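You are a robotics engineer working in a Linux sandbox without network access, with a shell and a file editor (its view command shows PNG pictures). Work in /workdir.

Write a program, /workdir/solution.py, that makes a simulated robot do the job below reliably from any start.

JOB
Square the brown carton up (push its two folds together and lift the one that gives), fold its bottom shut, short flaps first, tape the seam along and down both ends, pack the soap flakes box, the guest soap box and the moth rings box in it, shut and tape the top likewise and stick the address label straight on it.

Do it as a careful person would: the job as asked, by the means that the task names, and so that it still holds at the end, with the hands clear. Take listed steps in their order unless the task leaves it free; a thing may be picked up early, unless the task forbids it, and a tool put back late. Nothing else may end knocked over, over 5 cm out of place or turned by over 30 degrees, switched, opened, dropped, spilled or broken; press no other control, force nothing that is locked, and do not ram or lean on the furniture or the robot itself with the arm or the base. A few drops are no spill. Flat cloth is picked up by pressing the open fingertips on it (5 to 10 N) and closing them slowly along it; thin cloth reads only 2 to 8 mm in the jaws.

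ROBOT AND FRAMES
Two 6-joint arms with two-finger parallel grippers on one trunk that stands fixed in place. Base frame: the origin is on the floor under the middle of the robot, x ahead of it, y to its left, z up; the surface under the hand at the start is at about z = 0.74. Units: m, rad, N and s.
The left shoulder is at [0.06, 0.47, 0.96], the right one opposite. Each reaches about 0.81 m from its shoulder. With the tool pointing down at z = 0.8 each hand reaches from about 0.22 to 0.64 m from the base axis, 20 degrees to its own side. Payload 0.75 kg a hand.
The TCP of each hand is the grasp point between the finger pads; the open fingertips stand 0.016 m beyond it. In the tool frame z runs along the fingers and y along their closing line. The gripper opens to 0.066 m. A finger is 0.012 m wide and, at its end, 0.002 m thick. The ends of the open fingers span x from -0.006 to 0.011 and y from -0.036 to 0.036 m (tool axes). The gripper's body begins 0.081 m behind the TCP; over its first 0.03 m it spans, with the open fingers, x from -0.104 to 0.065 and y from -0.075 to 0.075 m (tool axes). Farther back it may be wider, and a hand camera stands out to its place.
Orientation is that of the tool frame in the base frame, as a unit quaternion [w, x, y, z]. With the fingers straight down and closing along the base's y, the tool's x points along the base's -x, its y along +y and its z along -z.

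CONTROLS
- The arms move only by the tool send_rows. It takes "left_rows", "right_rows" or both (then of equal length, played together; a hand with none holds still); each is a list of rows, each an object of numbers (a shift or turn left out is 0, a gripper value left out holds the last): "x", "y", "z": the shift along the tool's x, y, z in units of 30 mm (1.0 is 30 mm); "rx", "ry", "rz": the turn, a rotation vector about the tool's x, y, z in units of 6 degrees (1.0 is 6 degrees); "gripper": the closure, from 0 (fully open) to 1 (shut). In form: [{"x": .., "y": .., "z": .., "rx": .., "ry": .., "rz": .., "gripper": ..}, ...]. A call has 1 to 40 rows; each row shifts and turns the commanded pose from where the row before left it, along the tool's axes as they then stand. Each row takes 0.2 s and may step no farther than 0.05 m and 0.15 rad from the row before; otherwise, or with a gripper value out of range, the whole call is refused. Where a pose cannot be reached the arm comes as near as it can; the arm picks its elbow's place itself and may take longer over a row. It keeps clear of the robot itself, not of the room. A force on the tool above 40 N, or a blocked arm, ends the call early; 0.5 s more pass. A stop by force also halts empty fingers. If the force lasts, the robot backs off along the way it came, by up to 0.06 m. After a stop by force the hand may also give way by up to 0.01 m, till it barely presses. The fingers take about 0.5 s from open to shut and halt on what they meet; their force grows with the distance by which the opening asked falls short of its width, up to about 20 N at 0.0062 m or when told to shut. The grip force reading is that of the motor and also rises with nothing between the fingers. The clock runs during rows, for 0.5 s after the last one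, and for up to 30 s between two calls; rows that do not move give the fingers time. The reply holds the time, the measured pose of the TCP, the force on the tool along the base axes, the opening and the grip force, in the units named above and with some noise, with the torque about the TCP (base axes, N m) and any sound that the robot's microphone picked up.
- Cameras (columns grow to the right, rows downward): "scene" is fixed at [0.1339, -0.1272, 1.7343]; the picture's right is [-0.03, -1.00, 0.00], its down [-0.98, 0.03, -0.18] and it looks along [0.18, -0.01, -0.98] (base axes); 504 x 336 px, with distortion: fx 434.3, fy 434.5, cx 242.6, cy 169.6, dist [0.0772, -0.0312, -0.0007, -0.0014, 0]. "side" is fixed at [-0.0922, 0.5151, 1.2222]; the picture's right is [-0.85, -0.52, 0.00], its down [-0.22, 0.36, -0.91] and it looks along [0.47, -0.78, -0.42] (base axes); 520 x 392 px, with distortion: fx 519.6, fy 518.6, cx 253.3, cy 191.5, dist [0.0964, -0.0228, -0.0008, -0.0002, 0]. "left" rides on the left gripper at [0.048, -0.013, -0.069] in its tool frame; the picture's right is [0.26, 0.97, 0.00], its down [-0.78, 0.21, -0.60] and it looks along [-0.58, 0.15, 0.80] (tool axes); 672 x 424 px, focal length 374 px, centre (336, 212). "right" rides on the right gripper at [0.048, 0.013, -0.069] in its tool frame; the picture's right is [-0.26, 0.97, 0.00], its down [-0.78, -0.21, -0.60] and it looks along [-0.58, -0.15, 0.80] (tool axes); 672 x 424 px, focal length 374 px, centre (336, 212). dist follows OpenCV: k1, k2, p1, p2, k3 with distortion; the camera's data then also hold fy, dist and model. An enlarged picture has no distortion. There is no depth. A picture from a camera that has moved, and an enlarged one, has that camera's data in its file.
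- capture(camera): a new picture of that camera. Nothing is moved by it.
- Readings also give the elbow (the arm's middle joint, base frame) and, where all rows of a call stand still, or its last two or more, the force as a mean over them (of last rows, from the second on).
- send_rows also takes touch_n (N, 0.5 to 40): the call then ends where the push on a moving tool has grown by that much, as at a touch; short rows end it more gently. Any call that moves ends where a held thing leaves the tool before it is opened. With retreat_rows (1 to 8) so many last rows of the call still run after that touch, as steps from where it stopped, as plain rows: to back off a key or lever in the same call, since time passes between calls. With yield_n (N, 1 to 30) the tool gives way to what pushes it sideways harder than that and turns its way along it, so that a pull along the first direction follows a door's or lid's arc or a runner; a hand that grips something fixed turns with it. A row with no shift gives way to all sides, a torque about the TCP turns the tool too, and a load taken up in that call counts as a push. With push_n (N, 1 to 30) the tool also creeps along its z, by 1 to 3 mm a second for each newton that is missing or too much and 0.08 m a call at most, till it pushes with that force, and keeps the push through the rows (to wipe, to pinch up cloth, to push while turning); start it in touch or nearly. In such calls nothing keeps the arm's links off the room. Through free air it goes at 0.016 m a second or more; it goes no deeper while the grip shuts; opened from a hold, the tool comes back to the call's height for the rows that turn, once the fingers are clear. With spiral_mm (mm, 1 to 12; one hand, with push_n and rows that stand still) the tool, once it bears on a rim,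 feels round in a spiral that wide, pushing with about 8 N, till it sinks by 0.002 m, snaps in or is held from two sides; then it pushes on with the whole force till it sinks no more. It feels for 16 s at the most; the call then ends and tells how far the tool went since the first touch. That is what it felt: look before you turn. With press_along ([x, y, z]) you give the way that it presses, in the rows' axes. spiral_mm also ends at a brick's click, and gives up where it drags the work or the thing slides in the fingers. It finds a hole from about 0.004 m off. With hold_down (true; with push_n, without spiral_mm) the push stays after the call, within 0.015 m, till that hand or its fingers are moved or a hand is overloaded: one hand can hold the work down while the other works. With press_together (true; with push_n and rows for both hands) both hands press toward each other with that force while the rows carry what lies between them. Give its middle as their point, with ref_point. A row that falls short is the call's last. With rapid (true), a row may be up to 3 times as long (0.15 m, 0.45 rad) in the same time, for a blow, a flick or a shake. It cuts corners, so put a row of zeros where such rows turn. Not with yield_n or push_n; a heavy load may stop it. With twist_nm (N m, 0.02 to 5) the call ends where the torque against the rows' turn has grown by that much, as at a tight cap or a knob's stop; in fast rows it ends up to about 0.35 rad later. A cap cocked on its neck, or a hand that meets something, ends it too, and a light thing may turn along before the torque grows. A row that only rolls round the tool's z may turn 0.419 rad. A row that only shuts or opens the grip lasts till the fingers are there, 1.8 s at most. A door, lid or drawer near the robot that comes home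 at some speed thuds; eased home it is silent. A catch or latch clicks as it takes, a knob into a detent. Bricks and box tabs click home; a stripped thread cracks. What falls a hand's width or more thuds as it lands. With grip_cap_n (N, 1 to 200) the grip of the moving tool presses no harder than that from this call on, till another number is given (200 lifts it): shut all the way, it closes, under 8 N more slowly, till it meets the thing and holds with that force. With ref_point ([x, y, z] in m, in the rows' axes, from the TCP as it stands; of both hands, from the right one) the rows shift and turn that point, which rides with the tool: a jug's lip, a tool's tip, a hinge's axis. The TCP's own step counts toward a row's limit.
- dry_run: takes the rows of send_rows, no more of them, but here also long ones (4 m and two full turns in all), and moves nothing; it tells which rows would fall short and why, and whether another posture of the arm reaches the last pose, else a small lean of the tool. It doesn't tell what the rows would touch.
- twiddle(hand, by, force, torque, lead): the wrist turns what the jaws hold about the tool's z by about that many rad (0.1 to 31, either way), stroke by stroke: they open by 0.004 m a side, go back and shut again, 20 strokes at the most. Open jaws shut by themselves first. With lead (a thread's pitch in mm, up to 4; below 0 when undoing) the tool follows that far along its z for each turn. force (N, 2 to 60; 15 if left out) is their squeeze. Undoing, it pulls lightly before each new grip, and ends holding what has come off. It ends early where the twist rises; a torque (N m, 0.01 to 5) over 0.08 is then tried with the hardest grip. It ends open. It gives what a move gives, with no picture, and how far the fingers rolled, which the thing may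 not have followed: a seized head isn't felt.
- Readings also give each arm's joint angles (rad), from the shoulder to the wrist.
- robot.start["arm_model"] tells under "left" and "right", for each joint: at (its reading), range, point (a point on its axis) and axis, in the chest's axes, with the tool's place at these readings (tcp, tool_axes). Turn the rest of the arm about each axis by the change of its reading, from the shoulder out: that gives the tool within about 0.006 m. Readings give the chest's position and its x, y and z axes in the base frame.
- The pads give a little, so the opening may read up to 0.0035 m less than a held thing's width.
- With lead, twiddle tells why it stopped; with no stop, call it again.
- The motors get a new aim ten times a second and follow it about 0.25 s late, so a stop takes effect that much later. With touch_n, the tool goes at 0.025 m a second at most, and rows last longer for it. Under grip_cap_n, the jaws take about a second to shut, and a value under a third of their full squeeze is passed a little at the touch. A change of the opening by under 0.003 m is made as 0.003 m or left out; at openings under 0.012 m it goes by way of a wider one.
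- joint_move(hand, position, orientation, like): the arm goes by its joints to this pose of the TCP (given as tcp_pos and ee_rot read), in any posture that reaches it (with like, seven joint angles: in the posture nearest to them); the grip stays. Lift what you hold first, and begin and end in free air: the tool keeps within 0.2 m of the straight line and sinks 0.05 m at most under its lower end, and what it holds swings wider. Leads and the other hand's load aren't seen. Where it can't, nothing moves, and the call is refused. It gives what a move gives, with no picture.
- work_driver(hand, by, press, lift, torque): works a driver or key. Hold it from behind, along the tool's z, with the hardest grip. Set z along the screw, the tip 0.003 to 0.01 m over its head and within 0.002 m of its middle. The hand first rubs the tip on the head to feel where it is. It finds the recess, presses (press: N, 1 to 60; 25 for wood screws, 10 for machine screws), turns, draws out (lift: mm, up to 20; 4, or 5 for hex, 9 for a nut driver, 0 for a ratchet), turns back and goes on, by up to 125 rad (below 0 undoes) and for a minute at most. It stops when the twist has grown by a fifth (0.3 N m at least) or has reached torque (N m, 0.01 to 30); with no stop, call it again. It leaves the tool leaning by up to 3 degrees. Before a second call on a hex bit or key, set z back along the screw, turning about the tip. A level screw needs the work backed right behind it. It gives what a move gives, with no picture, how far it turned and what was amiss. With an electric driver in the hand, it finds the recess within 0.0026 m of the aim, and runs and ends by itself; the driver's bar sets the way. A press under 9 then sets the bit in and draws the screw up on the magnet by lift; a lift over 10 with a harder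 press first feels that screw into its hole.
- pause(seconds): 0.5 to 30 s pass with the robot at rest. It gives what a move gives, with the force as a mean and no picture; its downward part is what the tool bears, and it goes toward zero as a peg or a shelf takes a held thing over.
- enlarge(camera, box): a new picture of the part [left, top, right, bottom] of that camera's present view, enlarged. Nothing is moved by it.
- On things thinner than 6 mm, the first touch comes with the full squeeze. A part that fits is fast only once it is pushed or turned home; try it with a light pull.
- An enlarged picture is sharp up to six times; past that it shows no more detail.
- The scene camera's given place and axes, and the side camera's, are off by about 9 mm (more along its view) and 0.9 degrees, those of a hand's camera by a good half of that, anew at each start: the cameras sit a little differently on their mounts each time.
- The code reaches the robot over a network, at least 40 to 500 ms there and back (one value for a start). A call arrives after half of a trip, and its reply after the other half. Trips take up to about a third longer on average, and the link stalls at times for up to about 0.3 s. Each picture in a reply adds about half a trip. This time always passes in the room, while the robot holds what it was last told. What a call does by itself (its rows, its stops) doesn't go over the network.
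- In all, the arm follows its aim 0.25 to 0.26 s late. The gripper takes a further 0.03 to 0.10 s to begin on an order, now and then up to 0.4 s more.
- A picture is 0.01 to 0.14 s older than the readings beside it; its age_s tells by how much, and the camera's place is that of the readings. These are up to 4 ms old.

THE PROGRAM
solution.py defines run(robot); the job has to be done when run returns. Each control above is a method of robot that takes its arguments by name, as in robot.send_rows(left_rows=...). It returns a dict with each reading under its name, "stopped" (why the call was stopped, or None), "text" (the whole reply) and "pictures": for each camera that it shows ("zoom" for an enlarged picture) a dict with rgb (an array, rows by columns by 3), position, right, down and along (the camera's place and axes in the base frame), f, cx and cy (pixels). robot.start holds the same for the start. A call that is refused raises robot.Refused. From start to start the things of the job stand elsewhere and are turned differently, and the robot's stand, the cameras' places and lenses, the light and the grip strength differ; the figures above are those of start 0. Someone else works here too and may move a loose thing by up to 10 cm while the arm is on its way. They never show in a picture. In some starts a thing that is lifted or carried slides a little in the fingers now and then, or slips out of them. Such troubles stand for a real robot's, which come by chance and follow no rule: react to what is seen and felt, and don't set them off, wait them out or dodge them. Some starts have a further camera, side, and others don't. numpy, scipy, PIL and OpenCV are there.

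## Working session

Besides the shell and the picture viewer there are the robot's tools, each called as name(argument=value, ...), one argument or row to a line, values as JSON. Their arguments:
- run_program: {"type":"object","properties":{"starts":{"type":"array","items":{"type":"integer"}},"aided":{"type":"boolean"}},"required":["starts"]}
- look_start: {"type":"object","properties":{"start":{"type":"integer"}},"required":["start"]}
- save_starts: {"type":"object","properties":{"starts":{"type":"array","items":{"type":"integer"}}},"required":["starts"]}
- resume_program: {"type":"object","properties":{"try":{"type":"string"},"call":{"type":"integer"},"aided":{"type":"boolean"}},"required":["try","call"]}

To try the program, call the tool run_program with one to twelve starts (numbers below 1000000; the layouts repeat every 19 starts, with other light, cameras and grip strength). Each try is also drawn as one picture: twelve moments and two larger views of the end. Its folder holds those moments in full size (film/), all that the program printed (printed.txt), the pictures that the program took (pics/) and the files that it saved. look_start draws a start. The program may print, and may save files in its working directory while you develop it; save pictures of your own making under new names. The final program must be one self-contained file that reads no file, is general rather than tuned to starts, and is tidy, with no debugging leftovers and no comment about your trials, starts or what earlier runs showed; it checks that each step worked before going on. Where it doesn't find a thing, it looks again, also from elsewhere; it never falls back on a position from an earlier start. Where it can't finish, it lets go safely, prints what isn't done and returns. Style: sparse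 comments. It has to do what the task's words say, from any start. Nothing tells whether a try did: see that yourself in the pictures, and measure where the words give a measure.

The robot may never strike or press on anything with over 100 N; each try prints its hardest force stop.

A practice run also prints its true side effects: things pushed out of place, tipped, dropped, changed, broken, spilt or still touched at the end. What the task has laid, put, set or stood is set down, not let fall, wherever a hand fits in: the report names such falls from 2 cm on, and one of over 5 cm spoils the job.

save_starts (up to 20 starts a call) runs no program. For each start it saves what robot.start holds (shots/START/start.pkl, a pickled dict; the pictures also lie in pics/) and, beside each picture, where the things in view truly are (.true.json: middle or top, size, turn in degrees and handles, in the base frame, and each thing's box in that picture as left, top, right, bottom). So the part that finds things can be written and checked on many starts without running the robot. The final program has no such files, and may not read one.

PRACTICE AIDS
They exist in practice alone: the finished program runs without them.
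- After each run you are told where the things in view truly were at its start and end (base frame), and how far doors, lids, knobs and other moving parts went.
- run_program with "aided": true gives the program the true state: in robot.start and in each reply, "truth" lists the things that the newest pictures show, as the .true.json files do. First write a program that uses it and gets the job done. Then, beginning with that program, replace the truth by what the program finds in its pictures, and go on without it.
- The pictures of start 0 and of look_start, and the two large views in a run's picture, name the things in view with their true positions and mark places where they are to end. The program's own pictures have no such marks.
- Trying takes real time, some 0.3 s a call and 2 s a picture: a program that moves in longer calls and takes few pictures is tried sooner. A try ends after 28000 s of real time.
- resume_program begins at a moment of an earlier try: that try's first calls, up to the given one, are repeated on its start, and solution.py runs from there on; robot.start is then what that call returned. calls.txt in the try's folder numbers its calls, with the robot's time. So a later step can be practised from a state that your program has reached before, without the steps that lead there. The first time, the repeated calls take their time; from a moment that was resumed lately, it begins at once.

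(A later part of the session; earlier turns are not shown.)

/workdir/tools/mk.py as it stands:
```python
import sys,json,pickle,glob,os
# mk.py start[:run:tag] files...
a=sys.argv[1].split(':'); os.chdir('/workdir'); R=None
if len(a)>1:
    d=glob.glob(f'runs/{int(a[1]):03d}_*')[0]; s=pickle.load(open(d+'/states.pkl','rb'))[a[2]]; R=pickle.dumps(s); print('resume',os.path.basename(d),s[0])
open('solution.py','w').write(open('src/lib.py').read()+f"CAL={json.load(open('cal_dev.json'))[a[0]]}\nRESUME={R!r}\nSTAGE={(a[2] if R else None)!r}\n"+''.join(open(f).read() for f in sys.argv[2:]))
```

```bash
cd /workdir && ls . src tools runs | head -150
```

```text
.:
cal_dev.json
pics
runs
shots
solution.py
src
start0
tools
view

runs:
002_start12
003_start12
004_start5
005_start5
006_start4
007_start15
007_start6
008_start15
009_start6
010_start6
011_start6
012_start6
013_start6
014_start6
015_start6
016_start6
017_start6
018_start6
019_start6
020_start6
021_start6
022_start6
023_start6
024_start6
025_start15
025_start3
025_start6
026_start15
026_start3
026_start6
027_start6
028_start6
029_start6
030_start6
031_start6
032_start6
033_start6
034_start6
035_start6
036_start6
037_start6
038_start6
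039_start6
040_start6
041_start6
042_start6
043_start6
044_start6

src:
base0.py
box.py
carton.py
e1.py
e2.py
e3.py
e4.py
e5.py
geo.py
gun.py
lib.py
lib_old.py

tools:
b.sh
ba.py
dv.py
fake.py
fric.py
kfit.py
last.sh
lay.py
mk.py
mk.sh
mont.py
pr.sh
show.sh
t1.py
```

```bash
cd /workdir && cat src/lib.py
```

```text
import numpy as np, json, pickle, cv2, math
from scipy.spatial.transform import Rotation as Ro
np.set_printoptions(precision=4,suppress=True,linewidth=160)
A=np.array
def R_of(q): return Ro.from_quat([q[1],q[2],q[3],q[0]]).as_matrix()
def rot(axis,deg):
    a=A(axis,float); return Ro.from_rotvec(a/np.linalg.norm(a)*np.radians(deg)).as_matrix()
def unit(v): v=A(v,float); return v/np.linalg.norm(v)
def frame(z,y):
    z=unit(z); y=A(y,float); y=unit(y-z*(y@z)); return np.column_stack([np.cross(y,z),y,z])
def frame_x(z,x):
    z=unit(z); x=A(x,float); x=unit(x-z*(x@z)); return np.column_stack([x,np.cross(z,x),z])
def sin(d): return math.sin(math.radians(d))
def cos(d): return math.cos(math.radians(d))
DOWN=np.diag([-1.,1,-1]); X,Y,Z=np.eye(3)
SH={'left':A([0.06,0.47,0.96]),'right':A([0.06,-0.47,0.96])}
SG={'left':-1,'right':1}
LO=A([-3.054,-1.815,0.035,-3.054,-1.8326,-3.054]); HI=A([3.054,1.2217,3.1067,3.054,2.199,3.054])
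def Rz(a): c,s=math.cos(a),math.sin(a); return A([[c,-s,0],[s,c,0],[0,0,1.]])
def Ry(a): c,s=math.cos(a),math.sin(a); return A([[c,0,s],[0,1.,0],[-s,0,c]])
def q6(q): return A([q[0],q[1],q[3],q[4],q[5],q[6]])
def fk(h,q):
    g=SG[h]; U=Rz(g*q[0])@Ry(q[1]); e=SH[h]+U@[0.06,0,0.3]; B=U@Ry(q[2]); w=e+0.3*B[:,2]
    R=B@Rz(g*q[3])@Ry(q[4])@Rz(g*q[5]); return w+0.2*R[:,2],R
def ik(h,p,R,flip=False):
    g=SG[h]; w=p-0.2*R[:,2]-SH[h]; a=math.atan2(w[1],w[0]); r=math.hypot(w[0],w[1]); d=math.hypot(r,w[2]); L=math.hypot(.06,.3)
    if d>L+0.3-1e-4 or d<0.03: return None
    q2=math.atan2(r,w[2])-math.acos((L*L+d*d-.09)/(2*L*d))-math.atan2(.06,.3)
    q3=math.pi-math.acos((L*L+.09-d*d)/(2*L*.3))+math.atan2(.06,.3)
    M=(Rz(a)@Ry(q2+q3)).T@R; f=-1 if flip else 1
    q5=f*math.acos(np.clip(M[2,2],-1,1)); q4=math.atan2(f*M[1,2],f*M[0,2]); q7=math.atan2(f*M[2,1],-f*M[2,0])
    return A([g*a,q2,q3,g*q4,q5,g*q7])
def ik_near(h,p,R,q0):
    c=[ik(h,p,R,f) for f in (0,1)]
    if c[0] is None: return None
    c=[q0+(q-q0+np.pi)%(2*np.pi)-np.pi for q in c]
    return min(c,key=lambda q:np.abs(q-q0).sum())
def okq(q,m=0.05): return q is not None and np.all(q>LO+m) and np.all(q<HI-m)
CAM={'left':(A([0.048,-0.013,-0.069]),A([[0.26,0.97,0],[-0.78,0.21,-0.6],[-0.58,0.15,0.8]]).T),
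     'right':(A([0.048,0.013,-0.069]),A([[-0.26,0.97,0],[-0.78,-0.21,-0.6],[-0.58,-0.15,0.8]]).T)}
def look(h,eye,at,xhint):
    t,C=CAM[h]; R=frame_x(unit(A(at)-eye),xhint)
    ax=np.cross(unit(C[:,2]),Z); R=R@Ro.from_rotvec(unit(ax)*math.acos(unit(C[:,2])[2])).as_matrix()
    return A(eye)-R@t,R
def quat(R): x,y,z,w=Ro.from_matrix(R).as_quat(); return [float(w),float(x),float(y),float(z)]
def proj(pic,P):
    P=np.atleast_2d(P)-pic['position']; x=P@pic['right']/(P@pic['along']); y=P@pic['down']/(P@pic['along'])
    if 'dist' in pic:
        k1,k2,p1,p2,k3=pic['dist']; r2=x*x+y*y; g=1+k1*r2+k2*r2*r2
        x,y=x*g+2*p1*x*y+p2*(r2+2*x*x),y*g+p1*(r2+2*y*y)+2*p2*x*y
    return np.column_stack([pic['cx']+pic['f']*x,pic['cy']+pic.get('fy',pic['f'])*y])
def lerp(a,b,n):
    w=Ro.from_matrix(a[1].T@b[1]).as_rotvec()
    return [(a[0]+(b[0]-a[0])*k/n,a[1]@Ro.from_rotvec(w*k/n).as_matrix()) for k in range(1,n+1)]
def ease(start,path):
    t=lerp(([start]+path)[-2],path[-1],8); return path[:-1]+[t[4],t[6],t[7]]
def tip(P,R,y=0): return A(P,float)-R@[0.003,y,0.016],R
class Counted:
    def __init__(s,r,b): s.r=r; s.b=b; s.Refused=r.Refused
    def __getattr__(s,k):
        def f(**kw):
            r=getattr(s.r,k)(**kw); s.b.n+=1; open('texts.txt','a').write(f'--- {s.b.n} {k}\n'+r['text']+'\n'); return r
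        return f
def posture(h,poses,q0):
    best=(-9,-9,None)
    for flip in (0,1):
        q=first=ik(h,*poses[0],flip); m=9
        for g in [poses[0]]+[g for a,b in zip(poses,poses[1:]) for g in lerp(a,b,max(1,math.ceil(gap(a,b))))]:
            q=None if q is None else ik_near(h,*g,q)
            if q is None: m=-8; break
            m=min(m,(q-LO).min(),(HI-q).min(),abs(q[4])-0.1)
        score=min(m,0.25)-0.01*np.abs(first-q0).sum() if first is not None else -8
        if score>best[0]: best=(score,m,first)
    return best[1:]
DEAD=A([3.4,15.,7.5,4.,5.,4.])*1e-3
def sag(q): return A([0,-0.012-0.057*(0.06*math.cos(q[1])+0.3*math.sin(q[1])),-0.006,0,0,0])
def jac(h,q):
    p,R=fk(h,q); J=np.zeros((6,6))
    for i in range(6):
        d=q.copy(); d[i]+=1e-5; p2,R2=fk(h,d); J[:3,i]=(p2-p)/1e-5; J[3:,i]=Ro.from_matrix(R2@R.T).as_rotvec()/1e-5
    return J
def gap(a,b): return max(np.linalg.norm(a[0]-b[0])/0.048,Ro.from_matrix(a[1].T@b[1]).magnitude()/0.145)
class Bot:
    KEEP=('cmd','goal','qg','bias','fr','mem','lost')
    def __init__(s,robot,cal):
        s.r=Counted(robot,s); s.n=0; s.states={}; s.mem={}; s.last=robot.start; s.truth={}; s.cal={h:A(v) for h,v in cal.items()}
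        s.note(s.last)
        if 'left_tcp_pos' not in s.last: s.note(s.r.pause(seconds=0.5))
        s.cmd={}; s.goal={}; s.qg={}; s.bias={}; s.fr={}; s.lost={}; s.log=[]
        for h in SH: s.sync(h)
        if RESUME:
            n,d,T=pickle.loads(RESUME); s.n+=n; s.__dict__.update(d); s.truth={**T,**s.truth}
        else:
            for h in SH: s.anchor(h)
        global BOT; BOT=s
    def mark(s,tag):
        s.note(s.r.pause(seconds=0.5)); s.states[tag]=pickle.loads(pickle.dumps((s.n,{k:getattr(s,k) for k in s.KEEP},s.truth))); print('MARK',tag,s.n)
        pickle.dump(s.states,open('states.pkl','wb'))
    def sync(s,h):
        s.cmd[h]=s.read(h); s.goal[h]=s.pose(h); s.qg[h]=s.q(h); s.bias[h]=np.zeros(6); s.fr[h]=np.zeros(6); s.lost[h]=True
    def anchor(s,h):
        q=s.q(h); p,R=fk(h,q-s.cal[h][:6]+sag(q))
        s.note(s.r.joint_move(hand=h,position=list(map(float,p)),orientation=quat(R),like=list(s.last[h+'_joint angles'])))
        s.sync(h); s.cmd[h]=(p,R); s.lost[h]=False
    def note(s,r):
        if 'left_tcp_pos' in r: s.last=r
        if r.get('stopped') and not getattr(s,'inplay',0):
            print('STOP idle',r['stopped'])
            for h in SH: s.sync(h)
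        for t in r.get('truth',[]) or []: s.truth[t['name']]=t
        return r
    def read(s,h): return A(s.last[h+'_tcp_pos']),R_of(s.last[h+'_ee_rot'])
    def q(s,h):
        q0=q6(s.last[h+'_joint angles']); q=ik_near(h,*s.read(h),q0)
        return (q if q is not None and np.abs(q-q0).max()<0.03 else q0)+s.cal[h][:6]
    def pose(s,h): return fk(h,s.q(h))
    def force(s,h): return A(s.last[h+'_wrist_force'])
    def aim(s,h,P,Q):
        q=ik_near(h,P,Q,s.qg[h])
        if not okq(q,0): raise RuntimeError(f'unreachable {h} {P} {q}')
        s.fr[h]=np.clip(s.fr[h]+(q-s.qg[h])/0.003,-1,1); s.qg[h]=q; s.goal[h]=(P,Q)
        return fk(h,q-s.cal[h][:6]+sag(q)+DEAD*s.fr[h]+s.bias[h])
    def play(s,paths,grips={},**kw):
        n=max(len(p) for p in paths.values()); rows={h:[] for h in paths}
        for i in range(n):
            aims={h:s.aim(h,*p[min(i,len(p)-1)]) for h,p in paths.items()}
            k=max(1,math.ceil(max(gap(s.cmd[h],aims[h]) for h in paths)))
            for h in paths:
                for p,R in lerp(s.cmd[h],aims[h],k):
                    p0,R0=s.cmd[h]
                    row=dict(zip(('x','y','z','rx','ry','rz'),map(float,[*R0.T@(p-p0)/0.03,*np.degrees(Ro.from_matrix(R0.T@R).as_rotvec())/6])))
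                    if h in grips: row['gripper']=float(grips[h])
                    rows[h].append(row); s.cmd[h]=(p,R)
        for i in range(0,len(rows[h]),40):
            s.inplay=1; r=s.note(s.r.send_rows(**{h+'_rows':v[i:i+40] for h,v in rows.items()},**kw)); s.inplay=0
            extra=[l for l in r['text'].split('\n') if not l.startswith(('left_','right_','chest','clock','left joints','right joints','stops so far','stopped in'))]
            if extra: print('TEXT',[l[:200] for l in extra])
            if 'hand out of reach' in r['text']: r['stopped']=r['stopped'] or 'short'
            if r['stopped']:
                print('STOP',r['stopped'][:90])
                for h in paths: s.sync(h)
                break
        return r
    def move(s,step=0.04,turn=0.12,grips={},kw={},**goals):
        n=1
        for h,(p,R) in goals.items():
            p0,R0=s.goal[h]
            n=max(n,math.ceil(np.linalg.norm(p-p0)/step),math.ceil(Ro.from_matrix(R0.T@R).magnitude()/turn))
        return s.play({h:ease(s.goal[h],lerp(s.goal[h],(A(p,float),R),n)) for h,(p,R) in goals.items()},grips,**kw)
    def by(s,h,d,**kw): return s.move(**{h:(s.goal[h][0]+d,s.goal[h][1])},**kw)
    def grip(s,h,g,**kw): return s.play({h:[s.goal[h]]},{h:g},**kw)
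    def jmove(s,**goals):
        qs={}
        for h,g in goals.items():
            if len(g)==6: q=A(g)
            else:
                q=ik(h,*g)
                if not okq(q,0): raise RuntimeError(f'unreachable {h} {g[0]} {q}')
            if s.lost[h]: s.anchor(h)
            qs[h]=q; s.bias[h]=np.zeros(6)
        n=1
        while True:
            paths={h:[fk(h,s.qg[h]+(q-s.qg[h])*k/n) for k in range(n+1)] for h,q in qs.items()}
            if all(gap(a,b)<0.85 for p in paths.values() for a,b in zip(p,p[1:])): break
            n+=1
        return s.play({h:ease(p[0],p[1:]) for h,p in paths.items()})
    def goto(s,h,*poses):
        if len(poses[0])==6: q=A(poses[0])
        else:
            m,q=posture(h,poses,s.qg[h])
            if m<0.02: raise RuntimeError(f'no posture {h} {m} {poses[0][0]} {q}')
        s.fr[h]=np.clip((q-s.q(h))/0.01,-1,1); qc=q-s.cal[h][:6]+sag(q)+DEAD*s.fr[h]; p,R=fk(h,qc)
        r=s.note(s.r.joint_move(hand=h,position=list(map(float,p)),orientation=quat(R),like=list(map(float,np.insert(qc,2,0)))))
        if r['stopped']: return r
        s.cmd[h]=(p,R); s.goal[h]=fk(h,q); s.qg[h]=q; s.bias[h]=np.zeros(6); s.lost[h]=False
        if np.abs(s.q(h)-q).max()>0.05: print('POSTURE',h,q,s.q(h))
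        return r
    def settle(s,*hs,n=3,tol=0.0012):
        for k in range(n):
            off=[h for h in hs if np.linalg.norm(s.goal[h][0]-s.pose(h)[0])>tol]
            if not off: break
            for h in off:
                e=s.qg[h]-s.q(h); e[np.abs(e)<0.001]=0; back=e*s.fr[h]<0
                s.bias[h]=s.bias[h]+e*np.where(back,0.5,0.9); s.fr[h]=np.where(back,np.sign(e)*0.8,s.fr[h])
            s.play({h:[s.goal[h]] for h in off})
    def rep(s,h,tag=''):
        p,R=s.pose(h); c,C=s.goal[h]
        print(f"{tag} {h[0]} t={s.last['clock']} p={p.round(3)} e={((p-c)*1000).round(0)} r={np.degrees(Ro.from_matrix(R@C.T).as_rotvec()).round(1)} F={s.force(h)} w={s.last[h+'_width']} g={s.last[h+'_grasp_force']}")
    def cap(s,c): return s.note(s.r.capture(camera=c))['pictures'][c]
    def zoom(s,c,box):
        W,H={'scene':(504,336),'side':(520,392)}.get(c,(672,424))
        box=A(box,float); box[[0,2]]+=max(0,-box[0])-max(0,box[2]-W); box[[1,3]]+=max(0,-box[1])-max(0,box[3]-H)
        return s.note(s.r.enlarge(camera=c,box=[int(b) for b in box]))['pictures']['zoom']
    def zat(s,c,P,r):
        if not hasattr(s,'cams'): s.cams={}
        if c not in s.cams: s.cams[c]=s.cap(c)
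        pic=s.cams[c]; u,v=proj(pic,P)[0]; k=min(160,r*pic['f']/np.linalg.norm(P-pic['position']))
        return s.zoom(c,[u-1.4*k,v-k,u+1.4*k,v+k])
def st(b,tag='',cams=('scene',),at=None,r=0.2):
    T={}
    for c in cams:
        if at is not None and c in('scene','side'): b.zat(c,A(at),r)
        else: b.cap(c)
    for t in b.note(b.r.pause(seconds=0.5))['truth']: T[t['name']]=t
    c=T.get('brown carton') or {}
    T={n:t for n,t in T.items() if n not in('brown carton left wall','brown carton back wall') or 'brown carton right wall' not in T}
    i=T.get('brown carton inside') or {}
    print(tag,'| C',c.get('centre'),c.get('yaw'),c.get('tilt'),'| in',i.get('top'),i.get('yaw'),'|',' '.join(f"{''.join(w[0] for w in n.split()[2:4]).upper()}={t['now']:.1f}" for n,t in sorted(T.items()) if 'now' in t))
    return T
def cframe(b):
    t=b.truth['brown carton inside']; Q=rot(Z,t['yaw']); O=A(t['top'])+Q@[0,0.042,0]; O[2]=0.74
    return O,Q
```

```bash
cd /workdir && cat src/carton.py src/e5.py; cat tools/b.sh; cat tools/show.sh tools/pr.sh
```

```text
def hold(b,h,free=None,g=0.8):
    p,R=b.pose(h); P,Q=b.goal[h]; e=np.r_[P+Q[:,2]*0.016-p-R[:,2]*0.016,Ro.from_matrix(Q@R.T).as_rotvec()]
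    if free is not None: e[:3]-=free*(e[:3]@free)
    b.bias[h]=b.bias[h]+g*np.linalg.solve(jac(h,b.q(h)),e)
def slant(out,deg): return frame_x(-Z*cos(deg)-out*sin(deg),out*cos(deg)-Z*sin(deg))
def at(P,R,local): return A(P,float)-R@A(local,float),R
def square(b,O,Q):
    ex=Q[:,0]; P=lambda x,z: O+Q@[x,0,z]; ip=np.interp
    def L(a,gap=0,up=0):
        lean=ip(a,[25,85],[3,52])
        return at(P(-0.105-gap,0.0005+0.009*sin(lean)+up),slant(-ex,lean),[-0.001,0,0.016])
    def R(a,gap=0,up=0):
        c=A([0.213+0.147*cos(a),0.004+0.147*sin(a)]); c=c+gap*unit(c); d=ip(a,[20,70],[0.0025,0.005])
        return at(P(c[0]-0.105,c[1]+up),slant(ex,ip(a,[30,90],[30,-10])),[-0.001-0.42*d,0,0.016-d])
    b.goto('right',R(2,0.012,0.055),R(2),R(40),R(100)); b.goto('left',L(2,0.01,0.06),L(2),L(100))
    b.move(left=L(2,0.006,0.012),right=R(2,0.01,0.012),step=0.02); b.move(left=L(2,0.006),right=R(2,0.01),step=0.004)
    b.move(left=L(2),right=R(2,-0.012),step=0.005)
    for a,sq in((8,0.012),(20,0.01),(32,0.008)):
        hold(b,'left',Z); hold(b,'right',ex); b.move(left=L(a),right=R(a,-sq),step=0.008)
    for h in SH: b.bias[h]=np.zeros(6)
    return L,R
def turn(b,c0,c1,ex,deg,off,tilt,half,look_):
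    """half: half sizes (horizontal, vertical) at the start; off: grip point; tilt(t): lean about the tips' line"""
    ey=np.cross(Z,ex); w0=Z if abs(deg)==90 else ey
    def pose(h,t,gap,up=0):
        M=rot(ex,deg*t); out=SG[h]*ex; w=M@w0; n=np.cross(ex,w); c=c0+(c1-c0)*t
        c[2]=0.74+half[0]*abs(sin(deg*t))+half[1]*abs(cos(deg*t))+up
        R=frame(-out*cos(tilt(t))-n*sin(tilt(t)),w*side[h]); k=-0.001 if R[:,0]@out>0 else 0.008
        return at(c+M@off+out*(0.108+gap),R,[0.0035+(k-0.0035)*min(1,abs(tilt(t))/5),0,0.016])
    T=np.linspace(0,1,1+abs(deg)//6); side={}
    for h in SH:
        best=[]
        for side[h] in(1,-1):
            P=[pose(h,t,0.02) for t in T]; m=posture(h,P,b.qg[h])[0]; best.append((m,side[h]))
        print(h,best); side[h]=max(best)[1]
        b.goto(h,pose(h,0,0.05,0.15),*[pose(h,t,0,0.015) for t in T])
    b.move(**{h:pose(h,0,0.025) for h in SH},grips={h:0 for h in SH},step=0.025)
    b.move(**{h:pose(h,0,-0.007) for h in SH},step=0.005); b.rep('left'); b.rep('right'); look_('grip')
    b.move(**{h:pose(h,0,-0.007,0.02) for h in SH},step=0.008)
    b.play({h:[pose(h,t,-0.007,0.02) for t in T[1:len(T)//2]] for h in SH}); look_('half')
    b.play({h:[pose(h,t,-0.007,0.02) for t in T[len(T)//2:]] for h in SH}); b.rep('left'); b.rep('right'); look_('turned')
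    b.move(**{h:pose(h,1,-0.007,0) for h in SH},step=0.004); look_('down')
    b.move(**{h:pose(h,1,0.025) for h in SH},step=0.008); look_('free')
def stand_frame(b):
    T=b.truth; w={n:A(T['brown carton '+n+' wall']['centre']) for n in('left','right','back')}
    c=(w['left']+w['right'])/2; ex=w['right']-w['left']; ex[2]=0; ex=unit(ex if ex[1]<0 else -ex)
    return c+0.048*Z,np.column_stack([ex,np.cross(Z,ex),Z])
def close(b,O,Q,look_):
    ex,ey=Q[:,0],Q[:,1]
    def short(s,a,r,off,y): return O+Q@[s*(0.1065-r*sin(a)+(0.0017+off)*cos(a)),y,-0.0035+r*cos(a)+(0.0017+off)*sin(a)]
    def long_(s,a,r,off,x): return O+Q@[x,s*(0.0765-r*sin(a)+(0.0017+off)*cos(a)),r*cos(a)+(0.0017+off)*sin(a)]
    RA=frame(-Z,-ex); RB=frame_x(-Z*cos(55)-ex*sin(55),Z); RC=frame_x(-Z*cos(40)+ex*sin(40),Z)
    La=lambda a,off=0,dx=0: at(short(-1,a,0.053,off,-0.028)+dx*ex,RA,[0.0035,0.033,0.016])
    Rb=lambda a,off=0: tip(short(1,a,0.046,off+0.0035,0.03),RB)
    up=lambda g,d: (g[0]+d*Z,g[1])
    b.goto('left',up(La(0,0.02),0.06),La(0),La(90)); b.goto('right',up(Rb(0,0.03),0.06),Rb(0),Rb(90))
    b.move(left=La(0,0.015),right=Rb(0,0.015),grips={'left':0,'right':1})
    for As in(np.linspace(0,50,7),np.linspace(56,96,7)):
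        b.play({'left':[La(min(a,92)) for a in As],'right':[Rb(a) for a in As]}); look_(f's{As[-1]}')
    b.rep('left'); b.rep('right')
    b.move(left=La(92,0,0.0205),step=0.005); look_('span')
    b.move(right=Rb(90,0.02),step=0.01); b.rep('left'); look_('spanned')
    Rl=lambda a,off=0: tip(long_(1,a,0.055,off+0.003,0.075),RB)
    b.move(right=(Rb(90)[0]+0.095*Z+0.04*ex,RB)); b.move(right=up(Rl(-15,0.015),0.04)); b.move(right=Rl(-15,0.01),step=0.02)
    for As in(np.linspace(-8,45,7),np.linspace(52,90,6)):
        b.play({'right':[Rl(a) for a in As]}); look_(f'l{As[-1]}')
    b.move(right=Rl(90,-0.004),step=0.004); b.rep('right')
    b.by('left',0.02*Z,step=0.01); b.by('left',-0.1*ex+0.02*Z); b.by('left',-0.04*ex+0.06*Z); look_('out')
    sy=-np.sign(RC[:,1]@ey); Lc=lambda a,off=0: at(long_(-1,a,0.043,off+0.003*sin(a),-0.05),RC,[0.0035,sy*0.033,0.016])
    b.goto('left',up(Lc(-10,0.012),0.06),Lc(0),Lc(90)); b.move(left=Lc(-10,0.01),step=0.02)
    b.play({'left':[Lc(a) for a in np.linspace(-5,90,14)]}); b.move(left=Lc(90,-0.005),step=0.004); b.rep('left'); look_('both')
    b.by('right',0.05*Z+0.05*ex,step=0.015); look_('closed')
def run(robot):
    b=Bot(robot,CAL)
    O=A([0.363,0.004,0.74]); Q=rot(Z,-92); ex=Q[:,0]
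    look_=lambda t,c=('side',): st(b,t,c,A([0.33,0,0.87]),0.17)
    if STAGE=='braced':
        turn(b,O,A([0.335,O[1],0]),ex,-90,0.022*Z,lambda t:0,(0.124,0.078),lambda t: t in('turned','free') and look_(t))
        b.move(**{h:(b.goal[h][0]+0.12*Z+0.02*SG[h]*ex,b.goal[h][1]) for h in SH}); b.mark('over')
    b.cap('scene'); O,Q=stand_frame(b) if 'fake' not in str(type(robot)).lower() else (A([0.335,0,0.912]),Q); print(O,Q[:,0])
    close(b,O,Q,look_); b.mark('closed')
#!/bin/bash
cd /workdir; python3 tools/mk.py "$@" && python3 tools/fake.py
#!/bin/bash
# show.sh cols scale [pattern] [rundir]
cd /workdir; rm -f view/a.png; R=${4:-$(tools/last.sh)}; python3 tools/mont.py view/a.png $1 $2 $(ls $R/pics/*.png | grep -v /000_ | grep -E "${3:-.}")
#!/bin/bash
cd /workdir; grep -v TEXT ${2:-$(tools/last.sh)}/printed.txt | sed -E 's/\| in [^|]*\|/|/; s/r=\[[^]]*\]//; s/ w=0.0 g=.*//' | cut -c1-${1:-190}
```

```bash
cd /workdir && tools/pr.sh 230; tools/show.sh 4 0.8 zoom; cat tools/mk.py tools/fake.py; cat src/geo.py src/gun.py src/box.py src/e2.py src/e3.py
```

```text
left [(np.float64(0.3501651591330701), 1), (np.float64(0.42817010709530057), -1)]
right [(np.float64(0.44525198447320746), 1), (np.float64(0.35596954115316337), -1)]
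 l t=138.4 p=[0.376 0.128 0.843] e=[5. 7. 3.]  F=[-11.1  21.2   7.5] w=0.0655 g=0.0
 r t=138.4 p=[ 0.369 -0.12   0.842] e=[ 7. -7.  2.]  F=[ -7.8 -22.1   9.3] w=0.066 g=0.0
 l t=144.4 p=[0.367 0.127 0.882] e=[6. 7. 1.]  F=[ 1.8 11.9  2. ] w=0.0658 g=0.3
 r t=144.4 p=[ 0.361 -0.122  0.881] e=[ 8. -8.  1.]  F=[ -0.1 -14.8   2. ] w=0.066 g=0.1
turned | C [0.265, 0.007, 0.889] -91.0 91 | BB=0.0 BT=0.0 FT=0.3 LB=46.6 LT=0.8 RB=-0.0 RT=-0.0 RW=87.6
free | C [0.262, 0.012, 0.864] -90.0 90 | BB=0.0 BT=0.0 FT=0.3 LB=46.6 LT=0.8 RB=-0.0 RT=-0.0 RW=84.2
MARK over 100
[0.338  0.0045 0.912 ] [ 0. -1.  0.]
s50.0 | C [0.282, 0.018, 0.864] -74.0 90 | BB=0.0 FB=-4.2 FT=0.3 LB=57.4 LT=0.8 RB=7.1 RT=-0.0 RW=84.6
s96.0 | C [0.264, 0.027, 0.864] -67.0 90 | BB=0.0 BT=0.1 FB=-3.3 FT=0.6 LB=50.2 RB=1.5 RT=-0.0 RW=84.2
 l t=167.3 p=[0.314 0.026 0.925] e=[0. 1. 1.]  F=[ 0.4 -0.3  2. ] w=0.0655 g=0.1
 r t=167.3 p=[ 0.368 -0.071  0.915] e=[ 0.  0. -0.]  F=[ 1.3 -0.2  2.7]
span | C [0.258, 0.026, 0.864] -68.0 90 | BB=0.0 BT=0.1 FB=-3.4 FT=0.6 LB=50.2 RB=1.5 RT=-0.0 RW=84.1
 l t=172.5 p=[0.314 0.005 0.927] e=[1. 0. 2.]  F=[-4.7  8.6 -0.7] w=0.0655 g=0.1
spanned | C [0.258, 0.026, 0.864] -68.0 90 | BB=0.0 BT=0.1 FB=-3.5 FT=0.6 LB=50.1 RB=1.5 RT=-0.0 RW=84.1
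l45.0 | C [0.257, 0.026, 0.864] -68.0 90 | BB=0.0 BT=0.1 FB=-3.5 FT=0.6 LB=50.0 RB=1.5 RT=-0.0 RW=84.0
l90.0 | C [0.257, 0.026, 0.864] -68.0 90 | BB=0.0 BT=0.1 FB=-3.5 FT=0.6 LB=49.9 RB=1.5 RT=-0.0 RW=84.0
 r t=186.5 p=[ 0.359 -0.086  0.919] e=[-0. -0. -0.]  F=[-0.3 -0.9  1.3]
out | C [0.246, 0.091, 0.864] -76.0 90 | BB=0.0 BT=0.2 FB=-3.6 LB=45.8 LT=0.8 RB=1.4 RT=0.0 RW=83.2
 l t=200.8 p=[0.339 0.065 0.944] e=[ 2. -2. 23.]  F=[-3.5  7.9 22.5] w=0.066 g=1.0
both | C [0.305, 0.103, 0.864] -84.0 90 | BB=0.0 BT=2.8 FB=-2.2 FT=-1.6 LB=45.7 RB=1.4 RT=0.0 RW=84.4
closed | C [0.305, 0.103, 0.864] -84.0 90 | BB=0.0 BT=2.8 FB=-2.3 FT=-1.6 LB=45.7 RB=1.4 RT=0.0 RW=84.4
MARK closed 141
import sys,json,pickle,glob,os
# mk.py start[:run:tag] files...
a=sys.argv[1].split(':'); os.chdir('/workdir'); R=None
if len(a)>1:
    d=glob.glob(f'runs/{int(a[1]):03d}_*')[0]; s=pickle.load(open(d+'/states.pkl','rb'))[a[2]]; R=pickle.dumps(s); print('resume',os.path.basename(d),s[0])
open('solution.py','w').write(open('src/lib.py').read()+f"CAL={json.load(open('cal_dev.json'))[a[0]]}\nRESUME={R!r}\nSTAGE={(a[2] if R else None)!r}\n"+''.join(open(f).read() for f in sys.argv[2:]))
# offline kinematic dry run of solution.py: fake.py [run:tag]   (truth frozen at what the resume state / start 6 holds)
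import sys,os,pickle,numpy as np,traceback
from scipy.spatial import cKDTree
os.chdir('/workdir'); G={'__name__':'x'}; src=open('solution.py').read(); geo=open('src/geo.py').read(); os.makedirs('/tmp/fake',exist_ok=True); os.chdir('/tmp/fake')
exec(compile(src,'solution.py','exec'),G)
if 'arm_points' not in G: exec(geo,G)
globals().update({k:v for k,v in G.items() if k[0]!='_'})
class Fake:
    class Refused(Exception): pass
    def __init__(s):
        s.w={'left':.066,'right':.066}; s.seen=set(); s.tr=[]
        if RESUME: n,d,T=pickle.loads(RESUME); s.q={h:d['qg'][h]-A(CAL[h][:6]) for h in SH}; s.c=dict(d['cmd']); s.w.update(d['mem'].get('w',{}))
        else:
            S=pickle.load(open('/workdir/shots/6/start.pkl','rb')); s.q={h:q6(S[h+'_joint angles']) for h in SH}; s.c={h:fk(h,s.q[h]) for h in SH}
            import json,glob
            for f in glob.glob('/workdir/shots/6/**/*.true.json',recursive=True):
                d=json.load(open(f)); s.tr+=d if isinstance(d,list) else d['things']
        s.start=s.reply()
    def reply(s):
        r={'text':'','stopped':None,'clock':0,'truth':s.tr}
        pic=dict(position=A([0,0,2.]),right=X,down=Y,along=-Z,f=400,cx=200,cy=200,rgb=np.zeros((336,504,3),np.uint8)); r['pictures']={c:pic for c in('scene','side','left','right','zoom')}
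        for h in SH:
            p,R=fk(h,s.q[h]); r.update({h+'_tcp_pos':p,h+'_ee_rot':quat(R),h+'_joint angles':list(np.insert(s.q[h],2,0)),h+'_wrist_force':[0,0,0],h+'_mean force':[0,0,0],h+'_moment':[0,0,0],h+'_width':s.w[h],h+'_grasp_force':0})
        return r
    def check(s):
        line=[f.lineno for f in traceback.extract_stack() if f.filename=='solution.py' and f.name not in('f','play','move','by','grip','goto','jmove','<lambda>')][-1]
        qt={h:G['BOT'].qg[h] if 0 else s.q[h]+A(CAL[h][:6]) for h in SH}; P={h:arm_points(h,qt[h],s.w[h]) for h in SH}
        def say(k,v): 
            if (line,k) not in s.seen or v<s.low[line,k]-0.003: s.seen.add((line,k)); s.__dict__.setdefault('low',{})[line,k]=v; W[line,k]=v
        T=cKDTree(P['left'][0]); d=min(T.query(P['right'][0])[0].min(),T.query(P['right'][1])[0].min()-.04,cKDTree(P['right'][0]).query(P['left'][1])[0].min()-.04)
        if d<0.025: say('hands',d)
        for h in SH:
            p=arm_points(h,s.q[h],s.w[h])[0]; k=np.maximum(p[:,0]-0.175,p[:,2]-0.832).min()
            if k<0.012: say(h+' keepout',k)
            p=P[h][0]; far=np.linalg.norm(p-fk(h,qt[h])[0],axis=1)>0.055
            if p[far,2].min()<0.748: say(h+' table',p[far,2].min()-0.74)
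            m=min((s.q[h]-LO).min(),(HI-s.q[h]).min())
            if m<0.06: say(h+' limit',m)
    def send_rows(s,left_rows=(),right_rows=(),**kw):
        for i in range(max(len(left_rows),len(right_rows))):
            for h,rows in(('left',left_rows),('right',right_rows)):
                if rows:
                    r=rows[i]; p,R=s.c[h]; s.c[h]=p+R@A([r['x'],r['y'],r['z']])*.03,R@Ro.from_rotvec(np.radians(6*A([r['rx'],r['ry'],r['rz']]))).as_matrix()
                    q=ik_near(h,*s.c[h],s.q[h]); assert q is not None,'reach'; s.q[h]=q-sag(q)
                    if 'gripper' in r: s.w[h]=.066*(1-r['gripper'])
            s.check()
        return s.reply()
    def joint_move(s,hand,position,orientation,like):
        s.c[hand]=A(position),R_of(orientation); q=ik_near(hand,*s.c[hand],q6(like)); q0=s.q[hand]
        for t in np.linspace(0,1,10): s.q[hand]=q0+(q-sag(q)-q0)*t; s.check() if 'BOT' in G else 0
        return s.reply()
    def __getattr__(s,k):
        if k in('pause','capture','enlarge'): return lambda **kw: s.reply()
        raise AttributeError(k)
W={}; G['print']=lambda *a,**k:None
try: G['run'](Fake()); print('fake ok')
except Exception as e: print('FAKE FAIL',[ (f.lineno,f.line[:90]) for f in traceback.extract_tb(e.__traceback__) if f.filename=='solution.py'][:2],repr(e)[:200])
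L=src.split('\n')
for (l,k),v in W.items(): print(f'{k} {v*1000:.0f} @{l}: {L[l-1].strip()[:100]}')
def block(lo,hi,step=0.014):
    g=[np.linspace(a,c,max(2,math.ceil((c-a)/step)+1)) for a,c in zip(lo,hi)]
    P=np.stack(np.meshgrid(*g),-1).reshape(-1,3)
    return P[((P==A(lo))|(P==A(hi))).any(1)]
def hand_points(h,width):
    P=[block((-0.033,-0.075,-0.1),(0.027,0.075,-0.075)),block((0.035,SG[h]*0.013-0.011,-0.088),(0.057,SG[h]*0.013+0.011,-0.068)),
       block((-0.104,-0.022,-0.125),(-0.055,0.022,-0.085)),block((-0.055,-0.02,-0.125),(-0.03,0.02,-0.1)),block((-0.033,-0.035,-0.225),(0.03,0.035,-0.1),0.02)]
    for d in np.linspace(0,0.084,8):
        k=min(d,0.064); x0,x1=-0.001-0.42*k,0.008+0.31*k
        P.append([(x,s*(width/2+y),0.016-d) for s in(-1,1) for x in np.linspace(x0,x1,3) for y in(0.087*k,0.002+0.42*k)])
    return np.vstack(P)
def arm_points(h,q,width):
    p,R=fk(h,q); w=p-0.2*R[:,2]; e=SH[h]+Rz(SG[h]*q[0])@Ry(q[1])@[0.06,0,0.3]
    return p+hand_points(h,width)@R.T,np.linspace(w,e,12)
def gun(b,tag,pic=True):
    p,R=b.pose('right')
    if pic: b.zat('side',p+R[:,2]*0.17,0.14)
    g=b.truth.get('red tape gun')
    if g is None: b.cap('right'); g=b.truth['red tape gun']
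    c=R.T@(A(g['centre'])-p)*1000; h=R.T@(A(g['handles'][0])-p)*1000; d=c-h
    sw=math.degrees(math.atan2(-d[0],d[2])); ip=math.degrees(math.atan2(d[1],math.hypot(d[0],d[2])))-10.6
    print(tag,'in tool: h',h.round(0),'swing',round(sw,1),'inplane',round(ip,1))
    b.mem['gun']=(sw,h/1000)
    return sw
def gun_at(b,P,phi,pull=-Y):
    sw,h=b.mem['gun']; S=rot(Y,-sw)
    R=frame(-Z*cos(phi)-pull*sin(phi),-pull*cos(phi)+Z*sin(phi))@S.T
    return A(P)-R@(h+S@[0,-0.035,0.2345]),R
def take_gun(b,G,yaw):
    Q=rot(Z,yaw)
    R=frame_x(-Z,Q[:,0]*-1); p=G+Q@[-0.088,-0.0175,0.008]
    b.jmove(right=(p+0.15*Z,R)); b.move(right=(p+0.06*Z,R))
    b.move(right=(p,R),step=0.02)
    b.grip('right',1)
    def arc(a): return p+Q[:,0]*0.235*(1-cos(a))+Z*(0.235*sin(a)-0.029*(1-cos(a))),R
    b.play({'right':[arc(a) for a in np.linspace(0,80,14)[1:]]})
    p=A([0.47,-0.48,1.02]); a=gun(b,'align')+4
    b.move(right=(p,rot(Y,-a)@DOWN),turn=0.06)
    b.move(right=(A([0.38,-0.45,1.08]),DOWN),turn=0.1); gun(b,'vertical')
def park(b,name,P):
    t=b.truth[name]; c=A(t['centre']); a=(t['yaw']+90)%180-90
    if abs(t['size'][0]-t['size'][1])<0.002: a=(a+45)%90-45+90
    y=rot(Z,a)[:,0]; y=y if y[1]>0 else -y
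    R=frame(-Z,y); p=c.copy(); p[2]=0.74+t['size'][2]-0.012
    b.jmove(left=(p+0.1*Z,R)); b.grip('left',0); b.move(left=(p+0.04*Z,R)); b.move(left=(p,R),step=0.02)
    b.grip('left',1,kw={}) if 0 else b.grip('left',1,grip_cap_n=8); b.rep('left','held')
    b.by('left',0.09*Z); q=A([*P,p[2]]); b.move(left=(q+0.09*Z,DOWN)); b.move(left=(q,DOWN),step=0.02); b.grip('left',0); b.by('left',0.1*Z)
def run(robot):
    b=Bot(robot,CAL)
    O,Q=cframe(b)
    if STAGE is None:
        take_gun(b,A([0.376,-0.464,0.769]),2)
        RL=frame(-Z*cos(20)-Y*sin(20),Y)
        b.jmove(left=tip(O+Q@[-0.08,-0.08,0.08],RL)); b.move(left=tip(O+Q@[-0.08,-0.08,0.002],RL),grips={'left':1},step=0.02); b.rep('left')
        b.move(right=gun_at(b,O+Q@[-0.02,0,0.07],60)); b.rep('right'); gun(b,'tilted')
        b.mark('ready')
    def at(x,z,phi): return gun_at(b,O+Q@[x,0,0.0125+0.0125+z],phi)
    for z in (0,-0.01,-0.02,-0.03):
        b.move(right=at(-0.02,z,60),step=0.01); b.rep('right'); gun(b,f'press{z}')
    for x in (0.02,0.08,0.15):
        b.move(right=at(x,-0.03,60),step=0.01); b.rep('right'); gun(b,'drag')
    b.zat('scene',O+Q@[0.08,0,0],0.14)
    b.move(right=at(0.17,0.06,60),step=0.01); b.rep('right'); gun(b,'lift')
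    b.zat('scene',O+Q@[0.08,0,0],0.14); st(b); print(b.truth.keys())
def lean(Q,deg,roll='rail'):
    ex=Q[:,0]; z=-Z*cos(deg)+ex*sin(deg)
    return frame(z,-ex*cos(deg)-Z*sin(deg)) if roll=='rail' else frame_x(z,-Z)
def run(robot):
    b=Bot(robot,CAL)
    b.cap('scene'); O,Q=cframe(b)
    P=lambda x,y,z: O+Q@[x,y,z]
    look_=lambda t,c=('side',): st(b,t,c,P(0.08,-0.03,0.05),0.19)
    if STAGE is None:
        for n,p in (('moth rings box',(0.3,0.52)),('guest soap box',(0.4,0.47)),('soap flakes box',(0.3,0.41))): park(b,n,p)
        b.mark('parked')
    if STAGE in(None,'parked'):
        R=lean(Q,0); b.jmove(right=tip(P(0.02,0,0.06),R)); b.move(right=tip(P(0.02,0,0.005),R),step=0.015); b.rep('right')
        O=A([0.35,0.0,0.74]); Q=rot(Z,-90)
        b.move(right=tip(P(0.02,0,0.005),lean(Q,0)),step=0.01); b.rep('right'); b.by('right',0.08*Z); look_('slid'); O,Q=cframe(b)
        b.mark('slid')
    if STAGE in(None,'parked','slid'):
        RL=lean(Q,15); RR=lean(Q,-45,'cam'); R2=lean(Q,40)
        F=lambda x,y,z,R=RL: tip(P(x,y,z),R,0.034)
        b.goto('right',tip(P(0.095,0.03,0.07),RR),tip(P(0.095,0.03,0),RR)); b.grip('right',0); b.goto('left',F(0.036,-0.108,0.07),F(0.036,-0.108,0))
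        b.move(right=tip(P(0.095,0.03,-0.002),RR),left=F(0.036,-0.108,0.02),step=0.015); b.rep('right')
        b.move(left=F(0.039,-0.108,0.009),step=0.005); b.rep('left'); b.zoom('left',[150,150,450,424]); look_('on')
        b.move(left=F(0.045,-0.108,0.007),step=0.003); b.rep('left')
        G=lambda a,x,R=RL: F(x,-0.05-0.058*cos(a),0.006+0.058*sin(a),R)
        b.move(left=G(0,0.056),step=0.003); b.rep('left'); b.zoom('left',[150,150,450,424]); look_('push')
        b.play({'left':[G(a,0.056) for a in np.linspace(0,38,9)[1:]]}); b.rep('left'); look_('a45')
        b.move(left=G(38,0.03),step=0.015); b.move(left=F(0.035,-0.11,0.019,R2),step=0.02); look_('back')
        b.move(left=F(0.062,-0.11,0.019,R2),step=0.01); look_('under')
        for a0,a1 in((10,60),(60,95),(95,110)):
            b.play({'left':[G(a,0.062,R2) for a in np.linspace(a0,a1,6)]}); b.rep('left'); look_(f'a{a1}')
        b.move(left=F(0.0,-0.1,0.1,R2)); look_('free')
        b.mark('flap')
```

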